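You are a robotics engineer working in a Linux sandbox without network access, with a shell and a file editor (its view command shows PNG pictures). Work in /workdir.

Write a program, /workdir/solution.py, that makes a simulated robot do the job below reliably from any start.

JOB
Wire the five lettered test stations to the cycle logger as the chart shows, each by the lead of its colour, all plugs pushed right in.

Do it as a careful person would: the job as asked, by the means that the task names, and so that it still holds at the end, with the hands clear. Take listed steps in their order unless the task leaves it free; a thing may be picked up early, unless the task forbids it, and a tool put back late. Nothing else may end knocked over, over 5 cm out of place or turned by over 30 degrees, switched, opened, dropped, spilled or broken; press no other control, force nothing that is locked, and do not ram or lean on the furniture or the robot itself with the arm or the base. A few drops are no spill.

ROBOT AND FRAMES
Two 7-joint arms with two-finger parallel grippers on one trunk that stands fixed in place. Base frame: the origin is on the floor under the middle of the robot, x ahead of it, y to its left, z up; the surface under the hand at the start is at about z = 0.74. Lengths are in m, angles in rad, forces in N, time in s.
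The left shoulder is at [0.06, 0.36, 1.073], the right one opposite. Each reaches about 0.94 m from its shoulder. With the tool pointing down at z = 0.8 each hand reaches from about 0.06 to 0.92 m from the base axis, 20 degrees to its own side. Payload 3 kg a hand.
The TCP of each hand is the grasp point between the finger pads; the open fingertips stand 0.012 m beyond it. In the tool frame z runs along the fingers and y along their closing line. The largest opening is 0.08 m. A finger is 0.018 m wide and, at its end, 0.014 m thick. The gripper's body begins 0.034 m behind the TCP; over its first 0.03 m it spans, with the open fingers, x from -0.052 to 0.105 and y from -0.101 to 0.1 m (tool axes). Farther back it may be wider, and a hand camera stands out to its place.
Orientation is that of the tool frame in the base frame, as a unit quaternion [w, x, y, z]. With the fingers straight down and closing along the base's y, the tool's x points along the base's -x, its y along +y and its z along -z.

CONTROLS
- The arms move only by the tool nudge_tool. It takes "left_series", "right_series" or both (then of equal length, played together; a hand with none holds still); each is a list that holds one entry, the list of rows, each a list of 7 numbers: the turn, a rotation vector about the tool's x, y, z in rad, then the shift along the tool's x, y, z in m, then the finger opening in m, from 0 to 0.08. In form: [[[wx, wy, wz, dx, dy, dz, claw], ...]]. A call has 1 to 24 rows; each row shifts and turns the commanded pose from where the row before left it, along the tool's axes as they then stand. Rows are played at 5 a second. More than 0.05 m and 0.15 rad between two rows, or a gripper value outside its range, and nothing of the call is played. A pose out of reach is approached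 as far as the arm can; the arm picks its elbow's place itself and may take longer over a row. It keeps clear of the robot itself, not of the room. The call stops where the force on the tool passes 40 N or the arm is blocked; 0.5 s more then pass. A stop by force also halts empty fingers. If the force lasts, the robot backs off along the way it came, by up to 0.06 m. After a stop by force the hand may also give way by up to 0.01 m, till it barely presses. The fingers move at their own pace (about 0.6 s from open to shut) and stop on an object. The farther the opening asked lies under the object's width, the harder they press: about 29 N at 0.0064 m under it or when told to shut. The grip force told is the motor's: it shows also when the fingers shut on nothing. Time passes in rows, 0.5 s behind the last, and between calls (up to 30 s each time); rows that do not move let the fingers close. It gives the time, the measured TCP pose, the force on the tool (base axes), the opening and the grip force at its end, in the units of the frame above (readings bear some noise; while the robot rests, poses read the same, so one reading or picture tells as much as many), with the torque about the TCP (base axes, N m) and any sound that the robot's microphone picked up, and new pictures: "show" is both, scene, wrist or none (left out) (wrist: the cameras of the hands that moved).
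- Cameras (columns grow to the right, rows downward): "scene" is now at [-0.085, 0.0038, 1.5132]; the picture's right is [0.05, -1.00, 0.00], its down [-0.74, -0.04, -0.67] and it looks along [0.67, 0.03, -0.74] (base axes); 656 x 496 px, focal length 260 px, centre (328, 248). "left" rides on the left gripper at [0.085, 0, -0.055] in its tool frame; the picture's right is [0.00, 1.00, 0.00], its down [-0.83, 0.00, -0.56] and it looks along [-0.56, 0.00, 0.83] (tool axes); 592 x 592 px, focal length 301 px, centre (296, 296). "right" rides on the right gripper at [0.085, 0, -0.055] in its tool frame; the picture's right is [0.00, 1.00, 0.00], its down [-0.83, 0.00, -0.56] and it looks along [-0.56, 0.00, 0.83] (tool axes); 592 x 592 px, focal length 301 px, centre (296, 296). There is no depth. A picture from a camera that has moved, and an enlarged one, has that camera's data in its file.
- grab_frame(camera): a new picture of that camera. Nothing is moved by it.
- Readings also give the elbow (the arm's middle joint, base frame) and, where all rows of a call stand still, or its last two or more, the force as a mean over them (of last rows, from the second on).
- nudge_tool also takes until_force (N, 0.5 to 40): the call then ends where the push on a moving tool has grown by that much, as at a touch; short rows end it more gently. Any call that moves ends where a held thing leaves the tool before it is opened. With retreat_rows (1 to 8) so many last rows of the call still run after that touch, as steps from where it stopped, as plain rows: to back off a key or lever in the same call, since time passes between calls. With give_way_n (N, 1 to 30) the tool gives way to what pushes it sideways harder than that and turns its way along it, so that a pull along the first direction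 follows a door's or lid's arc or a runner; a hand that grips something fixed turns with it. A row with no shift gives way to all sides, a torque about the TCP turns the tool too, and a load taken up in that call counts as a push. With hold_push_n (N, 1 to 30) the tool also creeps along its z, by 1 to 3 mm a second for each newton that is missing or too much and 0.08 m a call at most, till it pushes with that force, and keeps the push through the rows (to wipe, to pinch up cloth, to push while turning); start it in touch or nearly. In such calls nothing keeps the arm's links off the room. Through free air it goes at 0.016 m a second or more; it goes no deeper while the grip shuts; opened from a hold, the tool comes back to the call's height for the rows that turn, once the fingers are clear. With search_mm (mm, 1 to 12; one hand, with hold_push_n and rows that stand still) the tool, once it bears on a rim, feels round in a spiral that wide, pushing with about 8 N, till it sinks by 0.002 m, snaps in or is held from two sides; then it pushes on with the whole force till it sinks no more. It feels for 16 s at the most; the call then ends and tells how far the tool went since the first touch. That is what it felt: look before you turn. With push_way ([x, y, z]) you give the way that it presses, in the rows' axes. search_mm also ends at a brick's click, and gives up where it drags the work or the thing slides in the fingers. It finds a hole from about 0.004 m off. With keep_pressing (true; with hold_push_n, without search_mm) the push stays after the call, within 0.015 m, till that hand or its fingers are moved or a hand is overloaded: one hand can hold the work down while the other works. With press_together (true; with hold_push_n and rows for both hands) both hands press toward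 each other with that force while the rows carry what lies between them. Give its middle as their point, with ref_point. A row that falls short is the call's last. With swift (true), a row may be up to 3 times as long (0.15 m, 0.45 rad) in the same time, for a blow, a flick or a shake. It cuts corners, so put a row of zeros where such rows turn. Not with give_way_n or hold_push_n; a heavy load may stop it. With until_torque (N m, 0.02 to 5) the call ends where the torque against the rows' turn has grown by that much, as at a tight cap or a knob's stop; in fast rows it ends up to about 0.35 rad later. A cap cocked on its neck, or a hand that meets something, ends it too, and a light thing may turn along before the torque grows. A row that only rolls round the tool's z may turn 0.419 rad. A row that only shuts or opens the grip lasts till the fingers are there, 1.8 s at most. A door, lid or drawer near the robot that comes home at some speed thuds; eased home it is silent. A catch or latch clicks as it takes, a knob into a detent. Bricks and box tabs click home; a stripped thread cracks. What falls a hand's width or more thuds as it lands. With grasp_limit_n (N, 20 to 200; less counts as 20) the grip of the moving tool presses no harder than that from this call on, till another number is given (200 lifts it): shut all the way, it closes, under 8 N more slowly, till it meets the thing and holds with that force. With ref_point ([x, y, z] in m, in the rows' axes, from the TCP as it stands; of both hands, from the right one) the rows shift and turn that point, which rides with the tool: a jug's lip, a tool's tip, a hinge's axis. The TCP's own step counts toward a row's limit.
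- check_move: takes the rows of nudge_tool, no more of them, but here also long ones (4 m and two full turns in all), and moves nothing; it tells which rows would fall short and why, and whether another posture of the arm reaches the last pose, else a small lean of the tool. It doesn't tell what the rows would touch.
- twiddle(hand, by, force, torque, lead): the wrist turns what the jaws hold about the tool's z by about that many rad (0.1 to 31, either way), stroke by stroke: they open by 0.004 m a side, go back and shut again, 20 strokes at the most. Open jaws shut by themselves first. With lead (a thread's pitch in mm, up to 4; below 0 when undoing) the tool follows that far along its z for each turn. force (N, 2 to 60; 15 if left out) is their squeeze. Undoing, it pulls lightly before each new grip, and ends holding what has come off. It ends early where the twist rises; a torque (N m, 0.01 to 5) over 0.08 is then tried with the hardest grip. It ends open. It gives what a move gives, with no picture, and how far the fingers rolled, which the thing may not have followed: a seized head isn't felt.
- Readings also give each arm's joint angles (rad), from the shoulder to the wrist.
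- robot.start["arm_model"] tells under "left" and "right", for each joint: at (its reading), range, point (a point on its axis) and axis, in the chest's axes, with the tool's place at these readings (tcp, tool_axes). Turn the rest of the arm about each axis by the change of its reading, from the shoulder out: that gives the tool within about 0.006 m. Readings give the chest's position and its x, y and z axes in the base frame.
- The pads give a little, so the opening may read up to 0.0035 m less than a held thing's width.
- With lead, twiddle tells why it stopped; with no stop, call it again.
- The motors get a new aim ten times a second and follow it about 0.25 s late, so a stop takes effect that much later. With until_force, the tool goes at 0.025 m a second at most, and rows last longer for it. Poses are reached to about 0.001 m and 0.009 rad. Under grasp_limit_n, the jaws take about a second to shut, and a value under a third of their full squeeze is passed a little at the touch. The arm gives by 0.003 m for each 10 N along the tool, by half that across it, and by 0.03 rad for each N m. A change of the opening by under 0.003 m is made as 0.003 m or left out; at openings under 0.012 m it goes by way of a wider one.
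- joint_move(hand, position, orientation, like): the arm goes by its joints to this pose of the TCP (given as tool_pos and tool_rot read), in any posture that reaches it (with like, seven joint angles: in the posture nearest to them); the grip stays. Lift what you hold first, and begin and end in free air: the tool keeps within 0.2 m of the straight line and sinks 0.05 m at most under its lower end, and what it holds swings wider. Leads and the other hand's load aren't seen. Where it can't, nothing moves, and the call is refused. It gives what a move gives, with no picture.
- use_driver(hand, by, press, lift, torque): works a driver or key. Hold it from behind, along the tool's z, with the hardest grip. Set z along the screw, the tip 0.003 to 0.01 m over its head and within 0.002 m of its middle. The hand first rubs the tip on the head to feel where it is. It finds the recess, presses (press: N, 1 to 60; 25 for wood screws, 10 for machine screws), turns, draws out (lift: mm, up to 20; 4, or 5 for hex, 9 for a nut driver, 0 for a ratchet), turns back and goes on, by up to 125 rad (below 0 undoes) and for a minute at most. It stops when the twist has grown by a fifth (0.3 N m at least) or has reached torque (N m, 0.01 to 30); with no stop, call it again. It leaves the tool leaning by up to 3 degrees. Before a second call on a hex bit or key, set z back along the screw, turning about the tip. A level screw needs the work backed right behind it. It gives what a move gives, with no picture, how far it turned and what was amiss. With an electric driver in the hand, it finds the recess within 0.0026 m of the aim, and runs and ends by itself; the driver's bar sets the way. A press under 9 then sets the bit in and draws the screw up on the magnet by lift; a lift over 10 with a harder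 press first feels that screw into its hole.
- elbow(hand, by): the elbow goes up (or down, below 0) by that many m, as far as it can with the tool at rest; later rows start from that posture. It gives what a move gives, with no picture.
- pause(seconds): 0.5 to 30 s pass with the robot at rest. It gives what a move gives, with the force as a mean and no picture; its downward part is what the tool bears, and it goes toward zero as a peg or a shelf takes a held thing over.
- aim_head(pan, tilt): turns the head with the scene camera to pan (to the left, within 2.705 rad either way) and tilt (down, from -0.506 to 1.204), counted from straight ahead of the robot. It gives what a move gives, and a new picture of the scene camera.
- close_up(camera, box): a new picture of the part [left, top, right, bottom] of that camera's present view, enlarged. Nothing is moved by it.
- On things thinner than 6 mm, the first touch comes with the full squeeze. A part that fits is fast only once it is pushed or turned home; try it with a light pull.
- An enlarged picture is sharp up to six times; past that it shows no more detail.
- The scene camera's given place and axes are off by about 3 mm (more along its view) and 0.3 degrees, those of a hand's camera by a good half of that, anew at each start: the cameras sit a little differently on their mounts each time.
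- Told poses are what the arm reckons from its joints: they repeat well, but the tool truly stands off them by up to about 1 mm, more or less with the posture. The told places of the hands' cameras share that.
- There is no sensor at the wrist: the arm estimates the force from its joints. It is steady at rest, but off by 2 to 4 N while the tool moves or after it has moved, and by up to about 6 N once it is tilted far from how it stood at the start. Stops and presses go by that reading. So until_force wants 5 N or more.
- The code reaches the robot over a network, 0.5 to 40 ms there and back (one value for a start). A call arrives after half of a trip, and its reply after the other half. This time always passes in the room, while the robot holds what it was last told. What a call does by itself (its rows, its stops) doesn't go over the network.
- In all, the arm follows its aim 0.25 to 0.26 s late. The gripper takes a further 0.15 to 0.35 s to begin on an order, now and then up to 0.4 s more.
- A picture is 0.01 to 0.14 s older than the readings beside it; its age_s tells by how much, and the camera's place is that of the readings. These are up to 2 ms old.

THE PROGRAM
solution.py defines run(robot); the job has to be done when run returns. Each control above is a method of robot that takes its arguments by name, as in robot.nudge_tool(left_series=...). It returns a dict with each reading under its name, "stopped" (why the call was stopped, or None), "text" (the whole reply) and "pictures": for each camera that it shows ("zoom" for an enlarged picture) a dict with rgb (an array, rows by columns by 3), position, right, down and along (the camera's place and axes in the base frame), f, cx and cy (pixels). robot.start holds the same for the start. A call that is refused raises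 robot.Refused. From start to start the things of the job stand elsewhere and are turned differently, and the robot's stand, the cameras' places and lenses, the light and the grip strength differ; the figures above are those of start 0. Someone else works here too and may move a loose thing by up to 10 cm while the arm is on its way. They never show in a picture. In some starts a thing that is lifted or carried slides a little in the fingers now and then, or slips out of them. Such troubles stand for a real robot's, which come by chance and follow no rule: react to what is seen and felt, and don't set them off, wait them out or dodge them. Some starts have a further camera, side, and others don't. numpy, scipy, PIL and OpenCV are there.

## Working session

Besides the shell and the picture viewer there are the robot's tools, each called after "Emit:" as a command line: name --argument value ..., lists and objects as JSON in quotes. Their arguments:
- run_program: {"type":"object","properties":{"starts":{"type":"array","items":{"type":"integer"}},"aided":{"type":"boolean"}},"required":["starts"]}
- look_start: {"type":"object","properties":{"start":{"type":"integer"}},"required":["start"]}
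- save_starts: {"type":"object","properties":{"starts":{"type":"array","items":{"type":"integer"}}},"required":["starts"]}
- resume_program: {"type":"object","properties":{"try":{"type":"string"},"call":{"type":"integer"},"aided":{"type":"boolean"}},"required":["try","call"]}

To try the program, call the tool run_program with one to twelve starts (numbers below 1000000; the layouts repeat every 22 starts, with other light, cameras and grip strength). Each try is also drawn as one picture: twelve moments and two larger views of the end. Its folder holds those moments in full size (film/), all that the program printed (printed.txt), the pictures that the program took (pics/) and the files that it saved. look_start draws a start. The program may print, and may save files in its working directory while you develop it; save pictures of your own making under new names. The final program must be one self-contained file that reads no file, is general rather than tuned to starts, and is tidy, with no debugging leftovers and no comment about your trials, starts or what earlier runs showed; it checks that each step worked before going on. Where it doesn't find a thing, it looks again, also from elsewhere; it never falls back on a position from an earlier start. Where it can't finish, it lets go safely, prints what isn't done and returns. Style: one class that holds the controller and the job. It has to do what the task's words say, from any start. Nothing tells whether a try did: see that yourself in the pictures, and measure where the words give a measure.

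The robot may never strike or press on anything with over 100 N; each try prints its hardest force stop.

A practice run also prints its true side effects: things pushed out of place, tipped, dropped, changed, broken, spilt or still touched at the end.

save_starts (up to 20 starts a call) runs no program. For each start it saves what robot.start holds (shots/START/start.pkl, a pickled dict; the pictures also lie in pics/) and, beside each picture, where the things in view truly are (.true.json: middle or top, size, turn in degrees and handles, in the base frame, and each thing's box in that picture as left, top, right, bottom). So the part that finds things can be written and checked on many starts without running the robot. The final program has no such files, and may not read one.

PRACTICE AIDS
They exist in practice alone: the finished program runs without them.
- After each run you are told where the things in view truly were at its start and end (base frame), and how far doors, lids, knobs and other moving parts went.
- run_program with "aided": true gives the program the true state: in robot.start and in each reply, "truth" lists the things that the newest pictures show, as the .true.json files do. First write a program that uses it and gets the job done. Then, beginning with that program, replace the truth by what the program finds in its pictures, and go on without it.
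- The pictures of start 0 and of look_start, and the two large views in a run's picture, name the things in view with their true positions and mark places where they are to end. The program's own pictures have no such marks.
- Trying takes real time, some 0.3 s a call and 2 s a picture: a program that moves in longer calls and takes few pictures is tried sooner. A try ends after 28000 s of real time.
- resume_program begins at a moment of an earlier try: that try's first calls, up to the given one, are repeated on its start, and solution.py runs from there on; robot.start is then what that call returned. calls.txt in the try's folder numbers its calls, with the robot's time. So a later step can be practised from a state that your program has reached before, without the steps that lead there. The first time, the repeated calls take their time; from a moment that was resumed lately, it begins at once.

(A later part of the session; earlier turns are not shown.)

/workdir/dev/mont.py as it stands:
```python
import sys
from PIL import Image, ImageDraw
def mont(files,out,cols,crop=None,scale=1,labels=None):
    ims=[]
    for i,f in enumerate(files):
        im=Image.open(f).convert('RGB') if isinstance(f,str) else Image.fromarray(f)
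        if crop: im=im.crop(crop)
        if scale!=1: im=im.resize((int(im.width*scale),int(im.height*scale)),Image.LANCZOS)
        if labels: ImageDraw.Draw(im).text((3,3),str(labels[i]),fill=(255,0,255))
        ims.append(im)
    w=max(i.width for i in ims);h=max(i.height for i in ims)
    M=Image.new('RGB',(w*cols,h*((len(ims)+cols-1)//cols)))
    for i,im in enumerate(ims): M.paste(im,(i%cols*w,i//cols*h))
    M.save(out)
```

Emit:
run_program --starts '[56,57,58,59,60,61,62,63,64,65]'

```text
start 56: the program ran to its end; ended at 981 s after 448 calls; force stops 0; side effects: none; picture: runs/020_start56/film.png
truly, at the start (base frame, m): yellow test lead middle [0.542, 0.228, 0.744]; yellow plug middle [0.647, 0.257, 0.747], turned -90.0 degrees; yellow plug middle [0.64, 0.2, 0.747], turned -90.0 degrees; red test lead middle [0.691, 0.424, 0.743]; red plug middle [0.776, 0.479, 0.747], turned -59.0 degrees; red plug middle [0.805, 0.431, 0.747], turned -59.0 degrees; white test lead middle [0.537, -0.067, 0.743]; white plug middle [0.637, -0.029, 0.747], turned -84.0 degrees; white plug middle [0.643, -0.085, 0.747], turned -84.0 degrees; blue test lead middle [0.554, 0.09, 0.744]; blue plug middle [0.652, 0.101, 0.747], turned -102.0 degrees; blue plug middle [0.657, 0.046, 0.747], turned -97.0 degrees; orange test lead middle [0.503, -0.207, 0.743]; orange plug middle [0.606, -0.234, 0.747], turned -120.0 degrees; orange plug middle [0.578, -0.283, 0.747], turned -120.0 degrees
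truly, at the end (base frame, m): yellow test lead middle [0.61, 0.24, 0.758]; yellow plug middle [0.707, 0.34, 0.782], turned -90.0 degrees; yellow plug middle [0.707, 0.155, 0.782], turned -90.0 degrees; red test lead middle [0.624, 0.195, 0.778]; red plug middle [0.707, 0.075, 0.782], turned -90.0 degrees; red plug middle [0.707, 0.27, 0.782], turned -90.0 degrees; white test lead middle [0.615, 0.073, 0.757]; white plug middle [0.707, 0.195, 0.782], turned -90.0 degrees; white plug middle [0.707, -0.04, 0.782], turned -91.0 degrees; blue test lead middle [0.613, 0.004, 0.757]; blue plug middle [0.707, 0.115, 0.782], turned -90.0 degrees; blue plug middle [0.707, -0.11, 0.782], turned -90.0 degrees; orange test lead middle [0.611, -0.074, 0.758]; orange plug middle [0.707, 0.035, 0.782], turned -90.0 degrees; orange plug middle [0.707, -0.18, 0.782], turned -90.0 degrees

start 57: the program ran to its end; ended at 1030 s after 496 calls; force stops 0; side effects: none; picture: runs/020_start57/film.png
truly, at the start (base frame, m): yellow test lead middle [0.542, 0.137, 0.743]; yellow plug middle [0.649, 0.141, 0.747], turned -104.0 degrees; yellow plug middle [0.636, 0.086, 0.747], turned -104.0 degrees; red test lead middle [0.555, 0.277, 0.743]; red plug middle [0.661, 0.292, 0.747], turned -97.0 degrees; red plug middle [0.654, 0.237, 0.747], turned -97.0 degrees; white test lead middle [0.484, -0.201, 0.743]; white plug middle [0.577, -0.138, 0.748], turned -69.0 degrees; white plug middle [0.591, -0.201, 0.747], turned -75.0 degrees; blue test lead middle [0.557, -0.119, 0.743]; blue plug middle [0.628, -0.039, 0.747], turned -56.0 degrees; blue plug middle [0.659, -0.086, 0.747], turned -56.0 degrees; orange test lead middle [0.561, -0.362, 0.743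]; orange plug middle [0.666, -0.339, 0.747], turned -93.0 degrees; orange plug middle [0.663, -0.395, 0.747], turned -93.0 degrees
truly, at the end (base frame, m): yellow test lead middle [0.609, 0.147, 0.756]; yellow plug middle [0.707, 0.24, 0.782], turned -90.0 degrees; yellow plug middle [0.707, 0.055, 0.782], turned -91.0 degrees; red test lead middle [0.621, 0.064, 0.779]; red plug middle [0.707, -0.025, 0.782], turned -90.0 degrees; red plug middle [0.707, 0.17, 0.782], turned -90.0 degrees; white test lead middle [0.616, -0.026, 0.756]; white plug middle [0.707, 0.095, 0.782], turned -90.0 degrees; white plug middle [0.707, -0.14, 0.782], turned -91.0 degrees; blue test lead middle [0.639, -0.127, 0.764]; blue plug middle [0.707, 0.015, 0.782], turned -89.0 degrees; blue plug middle [0.707, -0.21, 0.782], turned -93.0 degrees; orange test lead middle [0.612, -0.177, 0.757]; orange plug middle [0.707, -0.065, 0.782], turned -90.0 degrees; orange plug middle [0.707, -0.28, 0.782], turned -90.0 degrees

start 58: the program ran to its end; ended at 865 s after 413 calls; force stops 0; side effects: none; picture: runs/020_start58/film.png
truly, at the start (base frame, m): yellow test lead middle [0.545, 0.13, 0.743]; yellow plug middle [0.623, 0.202, 0.747], turned -62.0 degrees; yellow plug middle [0.649, 0.153, 0.747], turned -62.0 degrees; red test lead middle [0.514, 0.355, 0.741]; red plug middle [0.62, 0.372, 0.747], turned -96.0 degrees; red plug middle [0.614, 0.316, 0.747], turned -96.0 degrees; white test lead middle [0.569, -0.091, 0.743]; white plug middle [0.673, -0.116, 0.748], turned -119.0 degrees; white plug middle [0.647, -0.166, 0.747], turned -117.0 degrees; blue test lead middle [0.614, -0.051, 0.744]; blue plug middle [0.689, 0.024, 0.747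], turned -61.0 degrees; blue plug middle [0.719, -0.024, 0.747], turned -59.0 degrees; orange test lead middle [0.727, -0.403, 0.743]; orange plug middle [0.807, -0.333, 0.747], turned -64.0 degrees; orange plug middle [0.832, -0.383, 0.747], turned -64.0 degrees
truly, at the end (base frame, m): yellow test lead middle [0.659, 0.194, 0.755]; yellow plug middle [0.757, 0.29, 0.782], turned -90.0 degrees; yellow plug middle [0.757, 0.105, 0.782], turned -90.0 degrees; red test lead middle [0.659, 0.126, 0.758]; red plug middle [0.757, 0.22, 0.782], turned -90.0 degrees; red plug middle [0.757, 0.025, 0.782], turned -90.0 degrees; white test lead middle [0.664, 0.022, 0.757]; white plug middle [0.757, 0.145, 0.782], turned -90.0 degrees; white plug middle [0.757, -0.09, 0.782], turned -91.0 degrees; blue test lead middle [0.664, -0.043, 0.756]; blue plug middle [0.757, 0.065, 0.782], turned -90.0 degrees; blue plug middle [0.757, -0.16, 0.782], turned -91.0 degrees; orange test lead middle [0.672, -0.115, 0.775]; orange plug middle [0.757, -0.23, 0.782], turned -90.0 degrees; orange plug middle [0.757, -0.015, 0.782], turned -90.0 degrees

start 59: the program ran to its end; ended at 1049 s after 485 calls; force stops 0; side effects: none; picture: runs/020_start59/film.png
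truly, at the start (base frame, m): yellow test lead middle [0.485, 0.208, 0.744]; yellow plug middle [0.58, 0.258, 0.747], turned -78.0 degrees; yellow plug middle [0.592, 0.203, 0.747], turned -77.0 degrees; red test lead middle [0.478, 0.385, 0.742]; red plug middle [0.569, 0.442, 0.747], turned -73.0 degrees; red plug middle [0.585, 0.388, 0.747], turned -73.0 degrees; white test lead middle [0.516, -0.065, 0.743]; white plug middle [0.609, -0.012, 0.747], turned -76.0 degrees; white plug middle [0.623, -0.066, 0.747], turned -76.0 degrees; blue test lead middle [0.51, 0.104, 0.743]; blue plug middle [0.603, 0.157, 0.747], turned -72.0 degrees; blue plug middle [0.616, 0.106, 0.747], turned -74.0 degrees; orange test lead middle [0.533, -0.262, 0.743]; orange plug middle [0.631, -0.22, 0.747], turned -82.0 degrees; orange plug middle [0.639, -0.275, 0.747], turned -82.0 degrees
truly, at the end (base frame, m): yellow test lead middle [0.61, 0.24, 0.755]; yellow plug middle [0.707, 0.34, 0.782], turned -90.0 degrees; yellow plug middle [0.707, 0.155, 0.782], turned -90.0 degrees; red test lead middle [0.609, 0.176, 0.758]; red plug middle [0.707, 0.27, 0.782], turned -90.0 degrees; red plug middle [0.707, 0.075, 0.782], turned -90.0 degrees; white test lead middle [0.614, 0.071, 0.757]; white plug middle [0.707, 0.195, 0.782], turned -90.0 degrees; white plug middle [0.707, -0.04, 0.782], turned -91.0 degrees; blue test lead middle [0.614, 0.007, 0.756]; blue plug middle [0.707, 0.115, 0.782], turned -89.0 degrees; blue plug middle [0.707, -0.11, 0.782], turned -91.0 degrees; orange test lead middle [0.622, -0.064, 0.775]; orange plug middle [0.707, -0.18, 0.782], turned -90.0 degrees

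start 60: the program ran to its end; ended at 975 s after 447 calls; force stops 0; side effects: none; picture: runs/020_start60/film.png
truly, at the start (base frame, m): yellow test lead middle [0.533, 0.064, 0.743]; yellow plug middle [0.63, 0.109, 0.747], turned -80.0 degrees; yellow plug middle [0.64, 0.054, 0.747], turned -80.0 degrees; red test lead middle [0.487, 0.214, 0.742]; red plug middle [0.557, 0.295, 0.747], turned -56.0 degrees; red plug middle [0.589, 0.248, 0.747], turned -56.0 degrees; white test lead middle [0.49, -0.218, 0.742]; white plug middle [0.59, -0.179, 0.747], turned -84.0 degrees; white plug middle [0.596, -0.235, 0.747], turned -84.0 degrees; blue test lead middle [0.539, -0.094, 0.743]; blue plug middle [0.635, -0.047, 0.747], turned -79.0 degrees; blue plug middle [0.645, -0.102, 0.747], turned -79.0 degrees; orange test lead middle [0.473, -0.358, 0.742]; orange plug middle [0.559, -0.295, 0.747], turned -69.0 degrees; orange plug middle [0.579, -0.347, 0.747], turned -69.0 degrees
truly, at the end (base frame, m): yellow test lead middle [0.609, 0.145, 0.758]; yellow plug middle [0.707, 0.24, 0.782], turned -90.0 degrees; yellow plug middle [0.707, 0.055, 0.782], turned -90.0 degrees; red test lead middle [0.614, 0.08, 0.777]; red plug middle [0.707, -0.025, 0.782], turned -90.0 degrees; red plug middle [0.707, 0.17, 0.782], turned -90.0 degrees; white test lead middle [0.615, -0.027, 0.757]; white plug middle [0.707, 0.095, 0.782], turned -89.0 degrees; white plug middle [0.707, -0.14, 0.782], turned -90.0 degrees; blue test lead middle [0.613, -0.091, 0.757]; blue plug middle [0.707, 0.015, 0.782], turned -90.0 degrees; blue plug middle [0.707, -0.21, 0.782], turned -90.0 degrees; orange test lead middle [0.612, -0.174, 0.756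]; orange plug middle [0.707, -0.065, 0.782], turned -90.0 degrees; orange plug middle [0.707, -0.28, 0.782], turned -90.0 degrees

start 61: the program ran to its end; ended at 867 s after 407 calls; force stops 0; side effects: none; picture: runs/020_start61/film.png
truly, at the start (base frame, m): yellow test lead middle [0.596, 0.071, 0.743]; yellow plug middle [0.703, 0.069, 0.747], turned -106.0 degrees; yellow plug middle [0.688, 0.016, 0.747], turned -106.0 degrees; red test lead middle [0.574, 0.244, 0.743]; red plug middle [0.68, 0.259, 0.747], turned -97.0 degrees; red plug middle [0.673, 0.204, 0.747], turned -97.0 degrees; white test lead middle [0.556, -0.18, 0.744]; white plug middle [0.662, -0.212, 0.747], turned -117.0 degrees; white plug middle [0.633, -0.24, 0.747], turned -113.0 degrees; blue test lead middle [0.572, -0.092, 0.743]; blue plug middle [0.665, -0.041, 0.747], turned -80.0 degrees; blue plug middle [0.682, -0.101, 0.747], turned -78.0 degrees; orange test lead middle [0.572, -0.292, 0.743]; orange plug middle [0.679, -0.32, 0.747], turned -128.0 degrees; orange plug middle [0.644, -0.364, 0.747], turned -128.0 degrees
truly, at the end (base frame, m): yellow test lead middle [0.659, 0.097, 0.756]; yellow plug middle [0.757, 0.19, 0.782], turned -90.0 degrees; yellow plug middle [0.757, 0.005, 0.782], turned -90.0 degrees; red test lead middle [0.672, 0.013, 0.778]; red plug middle [0.757, -0.075, 0.782], turned -90.0 degrees; red plug middle [0.757, 0.12, 0.782], turned -90.0 degrees; white test lead middle [0.665, -0.076, 0.757]; white plug middle [0.757, -0.19, 0.782], turned -91.0 degrees; blue test lead middle [0.663, -0.145, 0.757]; blue plug middle [0.757, -0.035, 0.782], turned -90.0 degrees; blue plug middle [0.757, -0.26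, 0.782], turned -90.0 degrees; orange test lead middle [0.662, -0.231, 0.757]; orange plug middle [0.757, -0.115, 0.782], turned -90.0 degrees; orange plug middle [0.757, -0.33, 0.782], turned -91.0 degrees

start 62: the program ran to its end; ended at 829 s after 378 calls; force stops 0; side effects: none; picture: runs/020_start62/film.png
truly, at the start (base frame, m): yellow test lead middle [0.555, 0.184, 0.743]; yellow plug middle [0.632, 0.258, 0.747], turned -61.0 degrees; yellow plug middle [0.659, 0.209, 0.747], turned -61.0 degrees; red test lead middle [0.566, 0.403, 0.743]; red plug middle [0.661, 0.451, 0.747], turned -78.0 degrees; red plug middle [0.672, 0.396, 0.747], turned -78.0 degrees; white test lead middle [0.552, -0.202, 0.743]; white plug middle [0.63, -0.153, 0.747], turned -71.0 degrees; white plug middle [0.658, -0.17, 0.747], turned -64.0 degrees; blue test lead middle [0.518, 0.007, 0.743]; blue plug middle [0.61, 0.061, 0.747], turned -75.0 degrees; blue plug middle [0.625, 0.007, 0.747], turned -75.0 degrees; orange test lead middle [0.519, -0.368, 0.743]; orange plug middle [0.597, -0.317, 0.747], turned -72.0 degrees; orange plug middle [0.632, -0.345, 0.747], turned -73.0 degrees
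truly, at the end (base frame, m): yellow test lead middle [0.609, 0.194, 0.757]; yellow plug middle [0.707, 0.29, 0.782], turned -90.0 degrees; yellow plug middle [0.707, 0.105, 0.782], turned -90.0 degrees; red test lead middle [0.622, 0.115, 0.779]; red plug middle [0.707, 0.025, 0.782], turned -90.0 degrees; red plug middle [0.707, 0.22, 0.782], turned -90.0 degrees; white test lead middle [0.615, 0.023, 0.759]; white plug middle [0.707, 0.145, 0.782], turned -90.0 degrees; white plug middle [0.707, -0.09, 0.782], turned -90.0 degrees; blue test lead middle [0.614, -0.041, 0.755]; blue plug middle [0.707, 0.065, 0.782], turned -90.0 degrees; blue plug middle [0.707, -0.16, 0.782], turned -90.0 degrees; orange test lead middle [0.622, -0.115, 0.775]; orange plug middle [0.707, -0.23, 0.782], turned -90.0 degrees

start 63: the program ran to its end; ended at 1041 s after 468 calls; force stops 0; side effects: none; picture: runs/020_start63/film.png
truly, at the start (base frame, m): yellow test lead middle [0.502, 0.155, 0.743]; yellow plug middle [0.593, 0.193, 0.747], turned -85.0 degrees; yellow plug middle [0.619, 0.13, 0.747], turned -92.0 degrees; red test lead middle [0.568, 0.275, 0.743]; red plug middle [0.645, 0.347, 0.747], turned -61.0 degrees; red plug middle [0.673, 0.3, 0.747], turned -64.0 degrees; white test lead middle [0.492, -0.149, 0.742]; white plug middle [0.599, -0.146, 0.747], turned -104.0 degrees; white plug middle [0.586, -0.201, 0.747], turned -104.0 degrees; blue test lead middle [0.522, -0.015, 0.743]; blue plug middle [0.6, 0.058, 0.747], turned -62.0 degrees; blue plug middle [0.626, 0.009, 0.747], turned -62.0 degrees; orange test lead middle [0.517, -0.318, 0.743]; orange plug middle [0.619, -0.352, 0.747], turned -124.0 degrees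; orange plug middle [0.588, -0.399, 0.747], turned -124.0 degrees
truly, at the end (base frame, m): yellow test lead middle [0.609, 0.145, 0.757]; yellow plug middle [0.707, 0.24, 0.782], turned -89.0 degrees; yellow plug middle [0.707, 0.055, 0.782], turned -90.0 degrees; red test lead middle [0.621, 0.065, 0.779]; red plug middle [0.707, -0.025, 0.782], turned -90.0 degrees; red plug middle [0.707, 0.17, 0.782], turned -90.0 degrees; white test lead middle [0.616, -0.027, 0.756]; white plug middle [0.707, 0.095, 0.782], turned -90.0 degrees; white plug middle [0.707, -0.14, 0.782], turned -90.0 degrees; blue test lead middle [0.613, -0.09, 0.757]; blue plug middle [0.707, 0.015, 0.782], turned -90.0 degrees; blue plug middle [0.707, -0.21, 0.782], turned -90.0 degrees; orange test lead middle [0.612, -0.175, 0.756]; orange plug middle [0.707, -0.065, 0.782], turned -90.0 degrees; orange plug middle [0.707, -0.28, 0.782], turned -90.0 degrees

start 64: the program ran to its end; ended at 1048 s after 494 calls; force stops 0; side effects: none; picture: runs/020_start64/film.png
truly, at the start (base frame, m): yellow test lead middle [0.504, 0.241, 0.743]; yellow plug middle [0.614, 0.235, 0.747], turned -104.0 degrees; yellow plug middle [0.59, 0.184, 0.747], turned -108.0 degrees; red test lead middle [0.633, 0.45, 0.743]; red plug middle [0.738, 0.469, 0.747], turned -95.0 degrees; red plug middle [0.733, 0.413, 0.747], turned -95.0 degrees; white test lead middle [0.527, -0.063, 0.743]; white plug middle [0.624, -0.018, 0.747], turned -80.0 degrees; white plug middle [0.633, -0.074, 0.747], turned -80.0 degrees; blue test lead middle [0.529, 0.094, 0.743]; blue plug middle [0.634, 0.125, 0.747], turned -87.0 degrees; blue plug middle [0.632, 0.067, 0.747],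 turned -92.0 degrees; orange test lead middle [0.536, -0.237, 0.743]; orange plug middle [0.619, -0.169, 0.747], turned -66.0 degrees; orange plug middle [0.642, -0.22, 0.747], turned -66.0 degrees
truly, at the end (base frame, m): yellow test lead middle [0.609, 0.241, 0.757]; yellow plug middle [0.707, 0.34, 0.782], turned -89.0 degrees; yellow plug middle [0.707, 0.155, 0.782], turned -90.0 degrees; red test lead middle [0.61, 0.166, 0.774]; red plug middle [0.707, 0.075, 0.782], turned -90.0 degrees; red plug middle [0.707, 0.27, 0.782], turned -90.0 degrees; white test lead middle [0.614, 0.071, 0.759]; white plug middle [0.707, 0.195, 0.782], turned -90.0 degrees; white plug middle [0.707, -0.04, 0.782], turned -91.0 degrees; blue test lead middle [0.613, 0.004, 0.757]; blue plug middle [0.707, 0.115, 0.782], turned -90.0 degrees; blue plug middle [0.707, -0.11, 0.782], turned -91.0 degrees; orange test lead middle [0.611, -0.074, 0.758]; orange plug middle [0.707, 0.035, 0.782], turned -90.0 degrees; orange plug middle [0.707, -0.18, 0.782], turned -90.0 degrees

start 65: the program ran to its end; ended at 1053 s after 485 calls; force stops 0; side effects: none; picture: runs/020_start65/film.png
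truly, at the start (base frame, m): yellow test lead middle [0.485, 0.21, 0.742]; yellow plug middle [0.591, 0.221, 0.747], turned -99.0 degrees; yellow plug middle [0.582, 0.166, 0.747], turned -99.0 degrees; red test lead middle [0.557, 0.354, 0.743]; red plug middle [0.663, 0.34, 0.747], turned -113.0 degrees; red plug middle [0.641, 0.288, 0.747], turned -113.0 degrees; white test lead middle [0.479, -0.081, 0.742]; white plug middle [0.586, -0.077, 0.747], turned -103.0 degrees; white plug middle [0.574, -0.132, 0.747], turned -103.0 degrees; blue test lead middle [0.542, 0.098, 0.743]; blue plug middle [0.651, 0.116, 0.747], turned -102.0 degrees; blue plug middle [0.639, 0.061, 0.747], turned -102.0 degrees; orange test lead middle [0.492, -0.272, 0.742]; orange plug middle [0.599, -0.277, 0.747], turned -108.0 degrees; orange plug middle [0.582, -0.33, 0.747], turned -108.0 degrees; wiring chart middle [0.984, 0.165, 0.873], turned -103.0 degrees
truly, at the end (base frame, m): yellow test lead middle [0.607, 0.189, 0.76]; yellow plug middle [0.707, 0.29, 0.782], turned -90.0 degrees; yellow plug middle [0.707, 0.105, 0.782], turned -90.0 degrees; red test lead middle [0.622, 0.113, 0.778]; red plug middle [0.707, 0.025, 0.782], turned -90.0 degrees; red plug middle [0.707, 0.22, 0.782], turned -90.0 degrees; white test lead middle [0.615, 0.024, 0.757]; white plug middle [0.707, 0.145, 0.782], turned -90.0 degrees; white plug middle [0.707, -0.09, 0.782], turned -90.0 degrees; blue test lead middle [0.612, -0.046, 0.757]; blue plug middle [0.707, 0.065, 0.782], turned -90.0 degrees; blue plug middle [0.707, -0.16, 0.782], turned -91.0 degrees; orange test lead middle [0.622, -0.115, 0.775]; orange plug middle [0.707, -0.23, 0.782], turned -90.0 degrees; orange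 plug middle [0.707, -0.015, 0.782], turned -90.0 degrees
```

```bash
cd /workdir/dev && md5sum ../solution.py && cat ../runs/020_*/printed.txt; python - <<'E'
import glob
from mont import mont
fs=[sorted(glob.glob(f'../runs/020_start{s}/pics/*_zoom.png'))[-3] for s in range(56,66)]
mont(fs,'m1.png',4,scale=.55,labels=[f.split('/')[2]+' '+f[-12:-9] for f in fs])
E
```

```text
ba46dfccff8bd0b2dbdec606a6b538f0  ../solution.py
```

View /workdir/dev/m1.png

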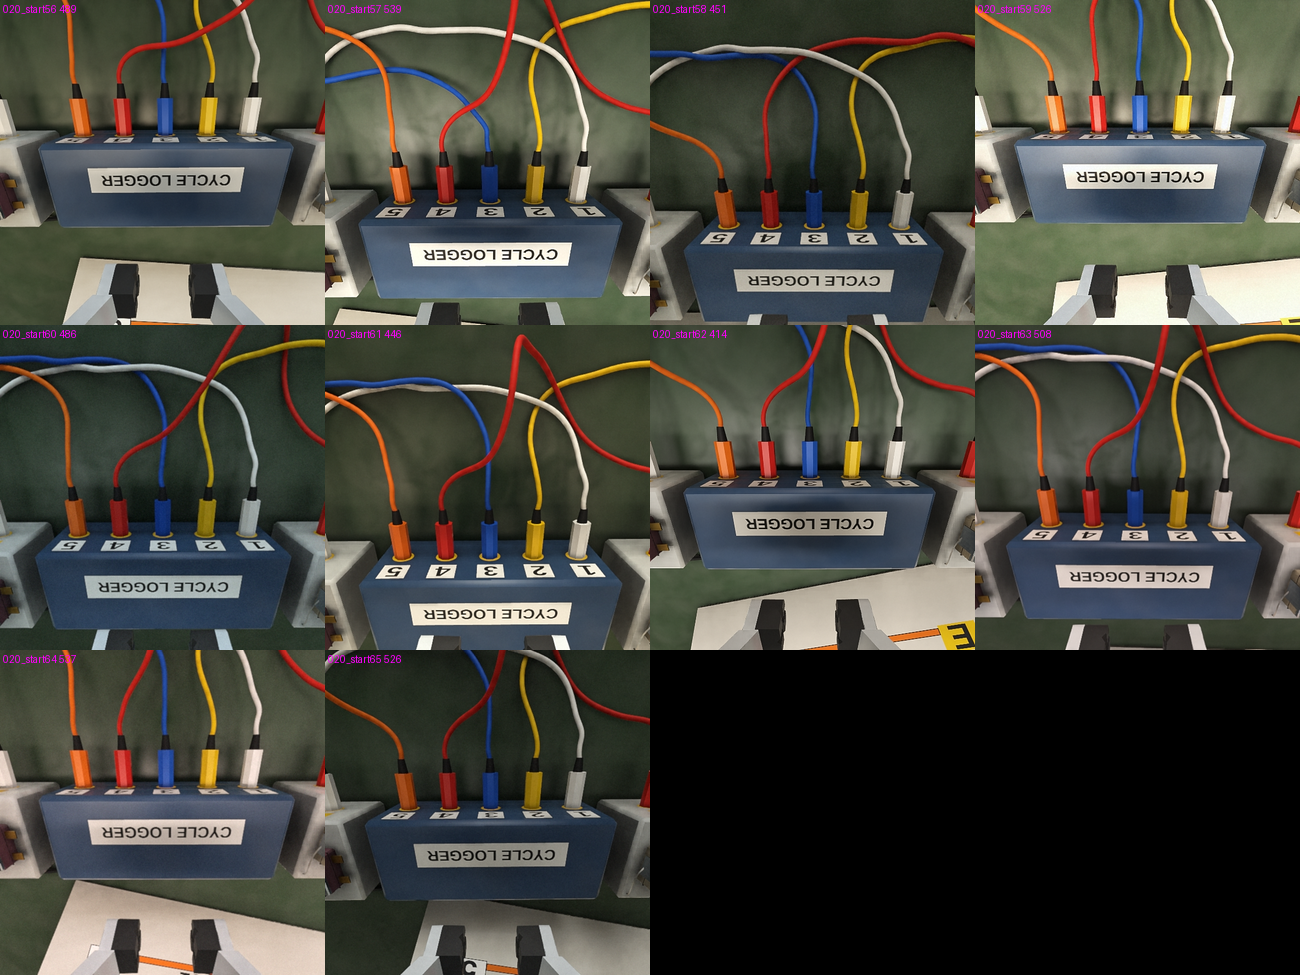

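Emit:
run_program --starts '[66,67,68,69,70,71]'

```text
start 66: the program ran to its end; ended at 823 s after 390 calls; force stops 0; side effects: none; picture: runs/021_start66/film.png
truly, at the start (base frame, m): yellow test lead middle [0.536, 0.291, 0.743]; yellow plug middle [0.642, 0.316, 0.747], turned -89.0 degrees; yellow plug middle [0.637, 0.261, 0.747], turned -92.0 degrees; red test lead middle [0.474, 0.408, 0.742]; red plug middle [0.571, 0.454, 0.747], turned -78.0 degrees; red plug middle [0.582, 0.4, 0.747], turned -82.0 degrees; white test lead middle [0.532, -0.027, 0.743]; white plug middle [0.631, 0.014, 0.747], turned -83.0 degrees; white plug middle [0.638, -0.042, 0.747], turned -83.0 degrees; blue test lead middle [0.563, 0.142, 0.743]; blue plug middle [0.671, 0.137, 0.747], turned -108.0 degrees; blue plug middle [0.654, 0.084, 0.747], turned -108.0 degrees; orange test lead middle [0.435, -0.248, 0.735]; orange plug middle [0.527, -0.194, 0.747], turned -75.0 degrees; orange plug middle [0.541, -0.248, 0.747], turned -75.0 degrees
truly, at the end (base frame, m): yellow test lead middle [0.609, 0.249, 0.757]; yellow plug middle [0.707, 0.34, 0.782], turned -90.0 degrees; yellow plug middle [0.707, 0.155, 0.782], turned -90.0 degrees; red test lead middle [0.609, 0.175, 0.759]; red plug middle [0.707, 0.27, 0.782], turned -90.0 degrees; red plug middle [0.707, 0.075, 0.782], turned -90.0 degrees; white test lead middle [0.616, 0.075, 0.756]; white plug middle [0.707, 0.195, 0.782], turned -90.0 degrees; white plug middle [0.707, -0.04, 0.782], turned -90.0 degrees; blue test lead middle [0.613, 0.01, 0.757]; blue plug middle [0.707, 0.115, 0.782], turned -90.0 degrees; blue plug middle [0.707, -0.11, 0.782], turned -90.0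 degrees; orange test lead middle [0.612, -0.074, 0.756]; orange plug middle [0.707, -0.18, 0.782], turned -90.0 degrees

start 67: the program ran to its end; ended at 949 s after 455 calls; force stops 0; side effects: none; picture: runs/021_start67/film.png
truly, at the start (base frame, m): yellow test lead middle [0.553, 0.126, 0.743]; yellow plug middle [0.656, 0.157, 0.747], turned -88.0 degrees; yellow plug middle [0.657, 0.101, 0.747], turned -88.0 degrees; red test lead middle [0.476, 0.322, 0.742]; red plug middle [0.573, 0.277, 0.747], turned -130.0 degrees; red plug middle [0.537, 0.234, 0.747], turned -130.0 degrees; white test lead middle [0.52, -0.193, 0.743]; white plug middle [0.626, -0.2, 0.747], turned -110.0 degrees; white plug middle [0.61, -0.257, 0.747], turned -110.0 degrees; blue test lead middle [0.558, -0.077, 0.744]; blue plug middle [0.651, -0.026, 0.747], turned -74.0 degrees; blue plug middle [0.666, -0.081, 0.747], turned -76.0 degrees; orange test lead middle [0.593, -0.416, 0.743]; orange plug middle [0.699, -0.397, 0.747], turned -95.0 degrees; orange plug middle [0.694, -0.453, 0.747], turned -95.0 degrees
truly, at the end (base frame, m): yellow test lead middle [0.609, 0.099, 0.756]; yellow plug middle [0.707, 0.19, 0.782], turned -90.0 degrees; yellow plug middle [0.707, 0.005, 0.782], turned -90.0 degrees; red test lead middle [0.609, 0.025, 0.757]; red plug middle [0.707, 0.12, 0.782], turned -90.0 degrees; red plug middle [0.707, -0.075, 0.782], turned -90.0 degrees; white test lead middle [0.614, -0.079, 0.757]; white plug middle [0.707, -0.19, 0.782], turned -90.0 degrees; blue test lead middle [0.614, -0.143, 0.756]; blue plug middle [0.707, -0.035, 0.782], turned -90.0 degrees; blue plug middle [0.707, -0.26, 0.782], turned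 -90.0 degrees; orange test lead middle [0.622, -0.214, 0.775]; orange plug middle [0.707, -0.33, 0.782], turned -90.0 degrees; orange plug middle [0.707, -0.115, 0.782], turned -90.0 degrees

start 68: the program ran to its end; ended at 888 s after 406 calls; force stops 0; side effects: none; picture: runs/021_start68/film.png
truly, at the start (base frame, m): yellow test lead middle [0.599, 0.108, 0.744]; yellow plug middle [0.68, 0.181, 0.747], turned -63.0 degrees; yellow plug middle [0.706, 0.122, 0.748], turned -68.0 degrees; red test lead middle [0.505, 0.32, 0.74]; red plug middle [0.611, 0.323, 0.747], turned -104.0 degrees; red plug middle [0.598, 0.269, 0.747], turned -104.0 degrees; white test lead middle [0.554, -0.226, 0.743]; white plug middle [0.617, -0.14, 0.747], turned -55.0 degrees; white plug middle [0.653, -0.184, 0.747], turned -51.0 degrees; blue test lead middle [0.619, 0.026, 0.744]; blue plug middle [0.722, -0.004, 0.747], turned -123.0 degrees; blue plug middle [0.693, -0.052, 0.747], turned -122.0 degrees; orange test lead middle [0.538, -0.26, 0.742]; orange plug middle [0.64, -0.29, 0.747], turned -120.0 degrees; orange plug middle [0.612, -0.339, 0.747], turned -121.0 degrees
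truly, at the end (base frame, m): yellow test lead middle [0.66, 0.143, 0.756]; yellow plug middle [0.757, 0.24, 0.782], turned -90.0 degrees; yellow plug middle [0.757, 0.055, 0.782], turned -90.0 degrees; red test lead middle [0.659, 0.074, 0.759]; red plug middle [0.757, 0.17, 0.782], turned -90.0 degrees; red plug middle [0.757, -0.025, 0.782], turned -90.0 degrees; white test lead middle [0.665, -0.027, 0.756]; white plug middle [0.757, 0.095, 0.782], turned -90.0 degrees; white plug middle [0.757, -0.14, 0.782], turned -91.0 degrees; blue test lead middle [0.663, -0.096, 0.757]; blue plug middle [0.757, 0.015, 0.782], turned -90.0 degrees; blue plug middle [0.757, -0.21, 0.782], turned -90.0 degrees; orange test lead middle [0.661, -0.176, 0.758]; orange plug middle [0.757, -0.065, 0.782], turned -90.0 degrees; orange plug middle [0.757, -0.28, 0.782], turned -90.0 degrees

start 69: the program ran to its end; ended at 859 s after 406 calls; force stops 0; side effects: none; picture: runs/021_start69/film.png
truly, at the start (base frame, m): yellow test lead middle [0.512, 0.171, 0.743]; yellow plug middle [0.619, 0.174, 0.747], turned -103.0 degrees; yellow plug middle [0.606, 0.119, 0.747], turned -103.0 degrees; red test lead middle [0.56, 0.418, 0.743]; red plug middle [0.664, 0.395, 0.747], turned -117.0 degrees; red plug middle [0.639, 0.345, 0.747], turned -117.0 degrees; white test lead middle [0.504, -0.131, 0.745]; white plug middle [0.609, -0.11, 0.747], turned -95.0 degrees; white plug middle [0.606, -0.168, 0.748], turned -95.0 degrees; blue test lead middle [0.521, -0.031, 0.743]; blue plug middle [0.593, 0.048, 0.747], turned -58.0 degrees; blue plug middle [0.623, 0.0, 0.747], turned -58.0 degrees; orange test lead middle [0.525, -0.198, 0.744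]; orange plug middle [0.624, -0.239, 0.747], turned -127.0 degrees; orange plug middle [0.593, -0.282, 0.747], turned -127.0 degrees
truly, at the end (base frame, m): yellow test lead middle [0.609, 0.196, 0.756]; yellow plug middle [0.707, 0.29, 0.782], turned -90.0 degrees; yellow plug middle [0.707, 0.105, 0.782], turned -90.0 degrees; red test lead middle [0.636, 0.144, 0.771]; red plug middle [0.707, 0.025, 0.782], turned -90.0 degrees; red plug middle [0.707, 0.22, 0.782], turned -90.0 degrees; white test lead middle [0.62, 0.033, 0.772]; white plug middle [0.707, -0.09, 0.782], turned -90.0 degrees; white plug middle [0.707, 0.145, 0.782], turned -90.0 degrees; blue test lead middle [0.613, -0.045, 0.758]; blue plug middle [0.707, 0.065, 0.782], turned -90.0 degrees; blue plug middle [0.707, -0.16, 0.782], turned -90.0 degrees; orange test lead middle [0.611, -0.124, 0.758]; orange plug middle [0.707, -0.015, 0.782], turned -90.0 degrees; orange plug middle [0.707, -0.23, 0.782], turned -91.0 degrees

start 70: the program ran to its end; ended at 964 s after 430 calls; force stops 0; side effects: none; picture: runs/021_start70/film.png
truly, at the start (base frame, m): yellow test lead middle [0.538, 0.272, 0.744]; yellow plug middle [0.621, 0.338, 0.747], turned -67.0 degrees; yellow plug middle [0.644, 0.288, 0.747], turned -67.0 degrees; red test lead middle [0.631, 0.461, 0.743]; red plug middle [0.708, 0.536, 0.747], turned -61.0 degrees; red plug middle [0.735, 0.487, 0.747], turned -61.0 degrees; white test lead middle [0.484, -0.06, 0.742]; white plug middle [0.571, 0.003, 0.747], turned -69.0 degrees; white plug middle [0.591, -0.05, 0.747], turned -69.0 degrees; blue test lead middle [0.566, 0.181, 0.744]; blue plug middle [0.669, 0.211, 0.747],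 turned -89.0 degrees; blue plug middle [0.67, 0.155, 0.747], turned -89.0 degrees; orange test lead middle [0.645, -0.221, 0.743]; orange plug middle [0.751, -0.211, 0.747], turned -100.0 degrees; orange plug middle [0.742, -0.266, 0.747], turned -100.0 degrees
truly, at the end (base frame, m): yellow test lead middle [0.61, 0.293, 0.756]; yellow plug middle [0.707, 0.39, 0.782], turned -90.0 degrees; yellow plug middle [0.707, 0.205, 0.782], turned -91.0 degrees; red test lead middle [0.622, 0.213, 0.778]; red plug middle [0.707, 0.125, 0.782], turned -90.0 degrees; red plug middle [0.707, 0.32, 0.782], turned -90.0 degrees; white test lead middle [0.615, 0.123, 0.757]; white plug middle [0.707, 0.245, 0.782], turned -90.0 degrees; white plug middle [0.707, 0.01, 0.782], turned -90.0 degrees; blue test lead middle [0.613, 0.054, 0.757]; blue plug middle [0.707, 0.165, 0.782], turned -90.0 degrees; blue plug middle [0.707, -0.06, 0.782], turned -90.0 degrees; orange test lead middle [0.622, -0.015, 0.776]; orange plug middle [0.707, -0.13, 0.782], turned -90.0 degrees; orange plug middle [0.707, 0.085, 0.782], turned -90.0 degrees

start 71: the program ran to its end; ended at 902 s after 422 calls; force stops 0; side effects: none; picture: runs/021_start71/film.png
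truly, at the start (base frame, m): yellow test lead middle [0.542, 0.097, 0.744]; yellow plug middle [0.632, 0.158, 0.747], turned -66.0 degrees; yellow plug middle [0.647, 0.105, 0.747], turned -73.0 degrees; red test lead middle [0.517, 0.431, 0.743]; red plug middle [0.624, 0.436, 0.747], turned -102.0 degrees; red plug middle [0.612, 0.381, 0.747], turned -102.0 degrees; white test lead middle [0.572, -0.082, 0.744]; white plug middle [0.677, -0.095, 0.747], turned -112.0 degrees; white plug middle [0.66, -0.145, 0.747], turned -112.0 degrees; blue test lead middle [0.551, 0.01, 0.744]; blue plug middle [0.653, 0.049, 0.747], turned -81.0 degrees; blue plug middle [0.66, -0.022, 0.747], turned -94.0 degrees; orange test lead middle [0.629, -0.308, 0.743]; orange plug middle [0.731, -0.341, 0.747], turned -123.0 degrees; orange plug middle [0.701, -0.388, 0.747], turned -123.0 degrees
truly, at the end (base frame, m): yellow test lead middle [0.609, 0.196, 0.755]; yellow plug middle [0.707, 0.29, 0.782], turned -89.0 degrees; yellow plug middle [0.707, 0.105, 0.782], turned -90.0 degrees; red test lead middle [0.622, 0.113, 0.778]; red plug middle [0.707, 0.025, 0.782], turned -90.0 degrees; red plug middle [0.707, 0.22, 0.782], turned -90.0 degrees; white test lead middle [0.615, 0.027, 0.756]; white plug middle [0.707, 0.145, 0.782], turned -89.0 degrees; white plug middle [0.707, -0.09, 0.782], turned -91.0 degrees; blue test lead middle [0.616, -0.037, 0.757]; blue plug middle [0.707, 0.065, 0.782], turned -90.0 degrees; blue plug middle [0.707, -0.16, 0.782], turned -90.0 degrees; orange test lead middle [0.622, -0.114, 0.775]; orange plug middle [0.707, -0.23, 0.782], turned -90.0 degrees; orange plug middle [0.707, -0.015, 0.782], turned -90.0 degrees
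```

Emit:
run_program --starts '[72,73,74,75,76,77]'

```text
start 72: the program ran to its end; ended at 763 s after 373 calls; force stops 0; side effects: none; picture: runs/022_start72/film.png
truly, at the start (base frame, m): yellow test lead middle [0.592, 0.282, 0.743]; yellow plug middle [0.699, 0.244, 0.747], turned -119.0 degrees; yellow plug middle [0.655, 0.202, 0.747], turned -125.0 degrees; red test lead middle [0.639, 0.441, 0.743]; red plug middle [0.746, 0.45, 0.747], turned -100.0 degrees; red plug middle [0.736, 0.395, 0.747], turned -100.0 degrees; white test lead middle [0.523, -0.128, 0.742]; white plug middle [0.611, -0.066, 0.747], turned -70.0 degrees; white plug middle [0.629, -0.119, 0.747], turned -69.0 degrees; blue test lead middle [0.578, 0.134, 0.743]; blue plug middle [0.686, 0.135, 0.747], turned -102.0 degrees; blue plug middle [0.67, 0.08, 0.747], turned -107.0 degrees; orange test lead middle [0.572, -0.218, 0.743]; orange plug middle [0.678, -0.206, 0.747], turned -98.0 degrees; orange plug middle [0.669, -0.262, 0.747], turned -99.0 degrees
truly, at the end (base frame, m): yellow test lead middle [0.659, 0.2, 0.756]; yellow plug middle [0.757, 0.29, 0.782], turned -90.0 degrees; yellow plug middle [0.757, 0.105, 0.782], turned -90.0 degrees; red test lead middle [0.672, 0.114, 0.779]; red plug middle [0.757, 0.025, 0.782], turned -90.0 degrees; red plug middle [0.757, 0.22, 0.782], turned -90.0 degrees; white test lead middle [0.665, 0.024, 0.757]; white plug middle [0.757, 0.145, 0.782], turned -90.0 degrees; white plug middle [0.757, -0.09, 0.782], turned -91.0 degrees; blue test lead middle [0.663, -0.043, 0.757]; blue plug middle [0.757, 0.065, 0.782], turned -90.0 degrees; blue plug middle [0.757, -0.16, 0.782], turned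 -91.0 degrees; orange test lead middle [0.661, -0.124, 0.757]; orange plug middle [0.757, -0.015, 0.782], turned -90.0 degrees; orange plug middle [0.757, -0.23, 0.782], turned -91.0 degrees

start 73: the program ran to its end; ended at 1120 s after 503 calls; force stops 0; side effects: none; picture: runs/022_start73/film.png
truly, at the start (base frame, m): yellow test lead middle [0.514, 0.172, 0.743]; yellow plug middle [0.616, 0.204, 0.747], turned -88.0 degrees; yellow plug middle [0.618, 0.148, 0.747], turned -88.0 degrees; red test lead middle [0.584, 0.345, 0.743]; red plug middle [0.657, 0.423, 0.747], turned -58.0 degrees; red plug middle [0.687, 0.375, 0.747], turned -58.0 degrees; white test lead middle [0.497, -0.157, 0.743]; white plug middle [0.595, -0.11, 0.747], turned -78.0 degrees; white plug middle [0.604, -0.167, 0.747], turned -83.0 degrees; blue test lead middle [0.518, -0.025, 0.743]; blue plug middle [0.599, 0.042, 0.747], turned -63.0 degrees; blue plug middle [0.626, -0.008, 0.747], turned -68.0 degrees; orange test lead middle [0.526, -0.381, 0.743]; orange plug middle [0.605, -0.31, 0.747], turned -63.0 degrees; orange plug middle [0.63, -0.36, 0.747], turned -63.0 degrees
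truly, at the end (base frame, m): yellow test lead middle [0.609, 0.196, 0.756]; yellow plug middle [0.707, 0.29, 0.782], turned -90.0 degrees; yellow plug middle [0.707, 0.105, 0.782], turned -90.0 degrees; red test lead middle [0.622, 0.114, 0.778]; red plug middle [0.707, 0.025, 0.782], turned -90.0 degrees; red plug middle [0.707, 0.22, 0.782], turned -90.0 degrees; white test lead middle [0.614, 0.024, 0.759]; white plug middle [0.707, 0.145, 0.782], turned -90.0 degrees; white plug middle [0.707, -0.09, 0.782], turned -91.0 degrees; blue test lead middle [0.614, -0.042, 0.755]; blue plug middle [0.707, 0.065, 0.782], turned -90.0 degrees; blue plug middle [0.707, -0.16, 0.782], turned -90.0 degrees; orange test lead middle [0.622, -0.114, 0.775]; orange plug middle [0.707, -0.23, 0.782], turned -91.0 degrees; orange plug middle [0.707, -0.015, 0.782], turned -90.0 degrees

start 74: the program ran to its end; ended at 1098 s after 488 calls; force stops 0; side effects: none; picture: runs/022_start74/film.png
truly, at the start (base frame, m): yellow test lead middle [0.495, 0.147, 0.743]; yellow plug middle [0.598, 0.173, 0.747], turned -91.0 degrees; yellow plug middle [0.597, 0.117, 0.747], turned -91.0 degrees; red test lead middle [0.67, 0.439, 0.743]; red plug middle [0.77, 0.399, 0.747], turned -127.0 degrees; red plug middle [0.736, 0.354, 0.747], turned -127.0 degrees; white test lead middle [0.561, -0.182, 0.743]; white plug middle [0.664, -0.153, 0.748], turned -90.0 degrees; white plug middle [0.664, -0.209, 0.747], turned -89.0 degrees; blue test lead middle [0.562, -0.096, 0.744]; blue plug middle [0.653, -0.038, 0.747], turned -73.0 degrees; blue plug middle [0.669, -0.091, 0.747], turned -73.0 degrees; orange test lead middle [0.645, -0.42, 0.743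]; orange plug middle [0.742, -0.374, 0.747], turned -80.0 degrees; orange plug middle [0.751, -0.43, 0.747], turned -80.0 degrees
truly, at the end (base frame, m): yellow test lead middle [0.609, 0.146, 0.755]; yellow plug middle [0.707, 0.24, 0.782], turned -90.0 degrees; yellow plug middle [0.707, 0.055, 0.782], turned -90.0 degrees; red test lead middle [0.616, 0.046, 0.767]; red plug middle [0.707, -0.025, 0.782], turned -90.0 degrees; red plug middle [0.707, 0.17, 0.782], turned -89.0 degrees; white test lead middle [0.614, -0.026, 0.759]; white plug middle [0.707, 0.095, 0.782], turned -90.0 degrees; white plug middle [0.707, -0.14, 0.782], turned -90.0 degrees; blue test lead middle [0.613, -0.092, 0.755]; blue plug middle [0.707, 0.015, 0.782], turned -90.0 degrees; blue plug middle [0.707, -0.21, 0.782], turned -90.0 degrees; orange test lead middle [0.622, -0.164, 0.775]; orange plug middle [0.707, -0.28, 0.782], turned -90.0 degrees; orange plug middle [0.707, -0.065, 0.782], turned -90.0 degrees

start 75: the program ran to its end; ended at 924 s after 434 calls; force stops 0; side effects: none; picture: runs/022_start75/film.png
truly, at the start (base frame, m): yellow test lead middle [0.526, 0.186, 0.743]; yellow plug middle [0.633, 0.182, 0.747], turned -107.0 degrees; yellow plug middle [0.616, 0.128, 0.747], turned -107.0 degrees; red test lead middle [0.423, 0.324, 0.731]; red plug middle [0.526, 0.348, 0.747], turned -92.0 degrees; red plug middle [0.524, 0.293, 0.747], turned -92.0 degrees; white test lead middle [0.539, -0.105, 0.744]; white plug middle [0.638, -0.063, 0.747], turned -79.0 degrees; white plug middle [0.645, -0.117, 0.747], turned -82.0 degrees; blue test lead middle [0.564, -0.01, 0.743]; blue plug middle [0.658, 0.042, 0.747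], turned -76.0 degrees; blue plug middle [0.671, -0.012, 0.747], turned -76.0 degrees; orange test lead middle [0.664, -0.317, 0.743]; orange plug middle [0.766, -0.286, 0.747], turned -88.0 degrees; orange plug middle [0.768, -0.342, 0.747], turned -88.0 degrees
truly, at the end (base frame, m): yellow test lead middle [0.609, 0.197, 0.756]; yellow plug middle [0.707, 0.29, 0.782], turned -90.0 degrees; yellow plug middle [0.707, 0.105, 0.782], turned -90.0 degrees; red test lead middle [0.621, 0.114, 0.778]; red plug middle [0.707, 0.025, 0.782], turned -90.0 degrees; red plug middle [0.707, 0.22, 0.782], turned -90.0 degrees; white test lead middle [0.626, 0.01, 0.77]; white plug middle [0.707, 0.145, 0.782], turned -89.0 degrees; white plug middle [0.707, -0.09, 0.782], turned 96.0 degrees; blue test lead middle [0.613, -0.05, 0.757]; blue plug middle [0.707, 0.065, 0.782], turned -90.0 degrees; blue plug middle [0.707, -0.16, 0.782], turned -90.0 degrees; orange test lead middle [0.622, -0.117, 0.777]; orange plug middle [0.707, -0.23, 0.782], turned -90.0 degrees; orange plug middle [0.707, -0.015, 0.782], turned -90.0 degrees

start 76: the program ran to its end; ended at 919 s after 427 calls; force stops 0; side effects: none; picture: runs/022_start76/film.png
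truly, at the start (base frame, m): yellow test lead middle [0.529, 0.241, 0.743]; yellow plug middle [0.634, 0.26, 0.747], turned -95.0 degrees; yellow plug middle [0.629, 0.204, 0.747], turned -95.0 degrees; red test lead middle [0.483, 0.39, 0.742]; red plug middle [0.59, 0.394, 0.747], turned -103.0 degrees; red plug middle [0.577, 0.34, 0.747], turned -103.0 degrees; white test lead middle [0.572, -0.025, 0.743]; white plug middle [0.681, -0.023, 0.747], turned -101.0 degrees; white plug middle [0.665, -0.075, 0.747], turned -103.0 degrees; blue test lead middle [0.561, 0.059, 0.745]; blue plug middle [0.641, 0.124, 0.747], turned -65.0 degrees; blue plug middle [0.67, 0.079, 0.747], turned -67.0 degrees; orange test lead middle [0.447, -0.201, 0.738]; orange plug middle [0.55, -0.228, 0.747], turned -120.0 degrees; orange plug middle [0.522, -0.276, 0.747], turned -120.0 degrees
truly, at the end (base frame, m): yellow test lead middle [0.609, 0.246, 0.757]; yellow plug middle [0.707, 0.34, 0.782], turned -90.0 degrees; yellow plug middle [0.707, 0.155, 0.782], turned -90.0 degrees; red test lead middle [0.615, 0.168, 0.777]; red plug middle [0.707, 0.075, 0.782], turned -90.0 degrees; red plug middle [0.707, 0.27, 0.782], turned -90.0 degrees; white test lead middle [0.614, 0.073, 0.76]; white plug middle [0.707, 0.195, 0.782], turned -90.0 degrees; white plug middle [0.707, -0.04, 0.782], turned -90.0 degrees; blue test lead middle [0.614, 0.007, 0.756]; blue plug middle [0.707, 0.115, 0.782], turned -90.0 degrees; blue plug middle [0.707, -0.11, 0.782], turned -90.0 degrees; orange test lead middle [0.622, -0.064, 0.774]; orange plug middle [0.707, -0.18, 0.782], turned -90.0 degrees; orange plug middle [0.707, 0.035, 0.782], turned -90.0 degrees

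start 77: the program ran to its end; ended at 1092 s after 496 calls; force stops 0; side effects: none; picture: runs/022_start77/film.png
truly, at the start (base frame, m): yellow test lead middle [0.522, 0.178, 0.743]; yellow plug middle [0.627, 0.196, 0.747], turned -96.0 degrees; yellow plug middle [0.622, 0.14, 0.747], turned -96.0 degrees; red test lead middle [0.662, 0.401, 0.743]; red plug middle [0.762, 0.439, 0.747], turned -84.0 degrees; red plug middle [0.767, 0.383, 0.747], turned -84.0 degrees; white test lead middle [0.559, -0.229, 0.745]; white plug middle [0.649, -0.17, 0.747], turned -71.0 degrees; white plug middle [0.666, -0.223, 0.748], turned -73.0 degrees; blue test lead middle [0.565, 0.021, 0.743]; blue plug middle [0.653, 0.082, 0.747], turned -70.0 degrees; blue plug middle [0.672, 0.029, 0.747], turned -70.0 degrees; orange test lead middle [0.566, -0.281, 0.743]; orange plug middle [0.672, -0.278, 0.747], turned -104.0 degrees; orange plug middle [0.66, -0.331, 0.747], turned -103.0 degrees
truly, at the end (base frame, m): yellow test lead middle [0.609, 0.191, 0.757]; yellow plug middle [0.707, 0.29, 0.782], turned -90.0 degrees; yellow plug middle [0.707, 0.105, 0.782], turned -90.0 degrees; red test lead middle [0.609, 0.118, 0.77]; red plug middle [0.707, 0.025, 0.782], turned -90.0 degrees; red plug middle [0.707, 0.22, 0.782], turned -90.0 degrees; white test lead middle [0.615, 0.023, 0.757]; white plug middle [0.706, -0.09, 0.782], turned -91.0 degrees; blue test lead middle [0.613, -0.045, 0.757]; blue plug middle [0.707, 0.065, 0.782], turned -90.0 degrees; blue plug middle [0.707, -0.16, 0.782], turned -91.0 degrees; orange test lead middle [0.611, -0.125, 0.757]; orange plug middle [0.707, -0.23, 0.782], turned -90.0 degrees
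```

```bash
cd /workdir/dev && cat ../runs/02[12]_*/printed.txt; python - <<'E'
import glob
from mont import mont
def last(s): return sorted(glob.glob(f'../runs/02[12]_start{s}/pics/*_zoom.png'))
fs=[last(66)[-3],last(67)[-3],last(77)[-3],last(75)[-2],last(75)[-1],last(77)[-2]]
mont(fs,'m1.png',3,scale=.8,labels=[f.split('/')[2]+' '+f[-12:-9] for f in fs])
E
```

```text
(no output)
```

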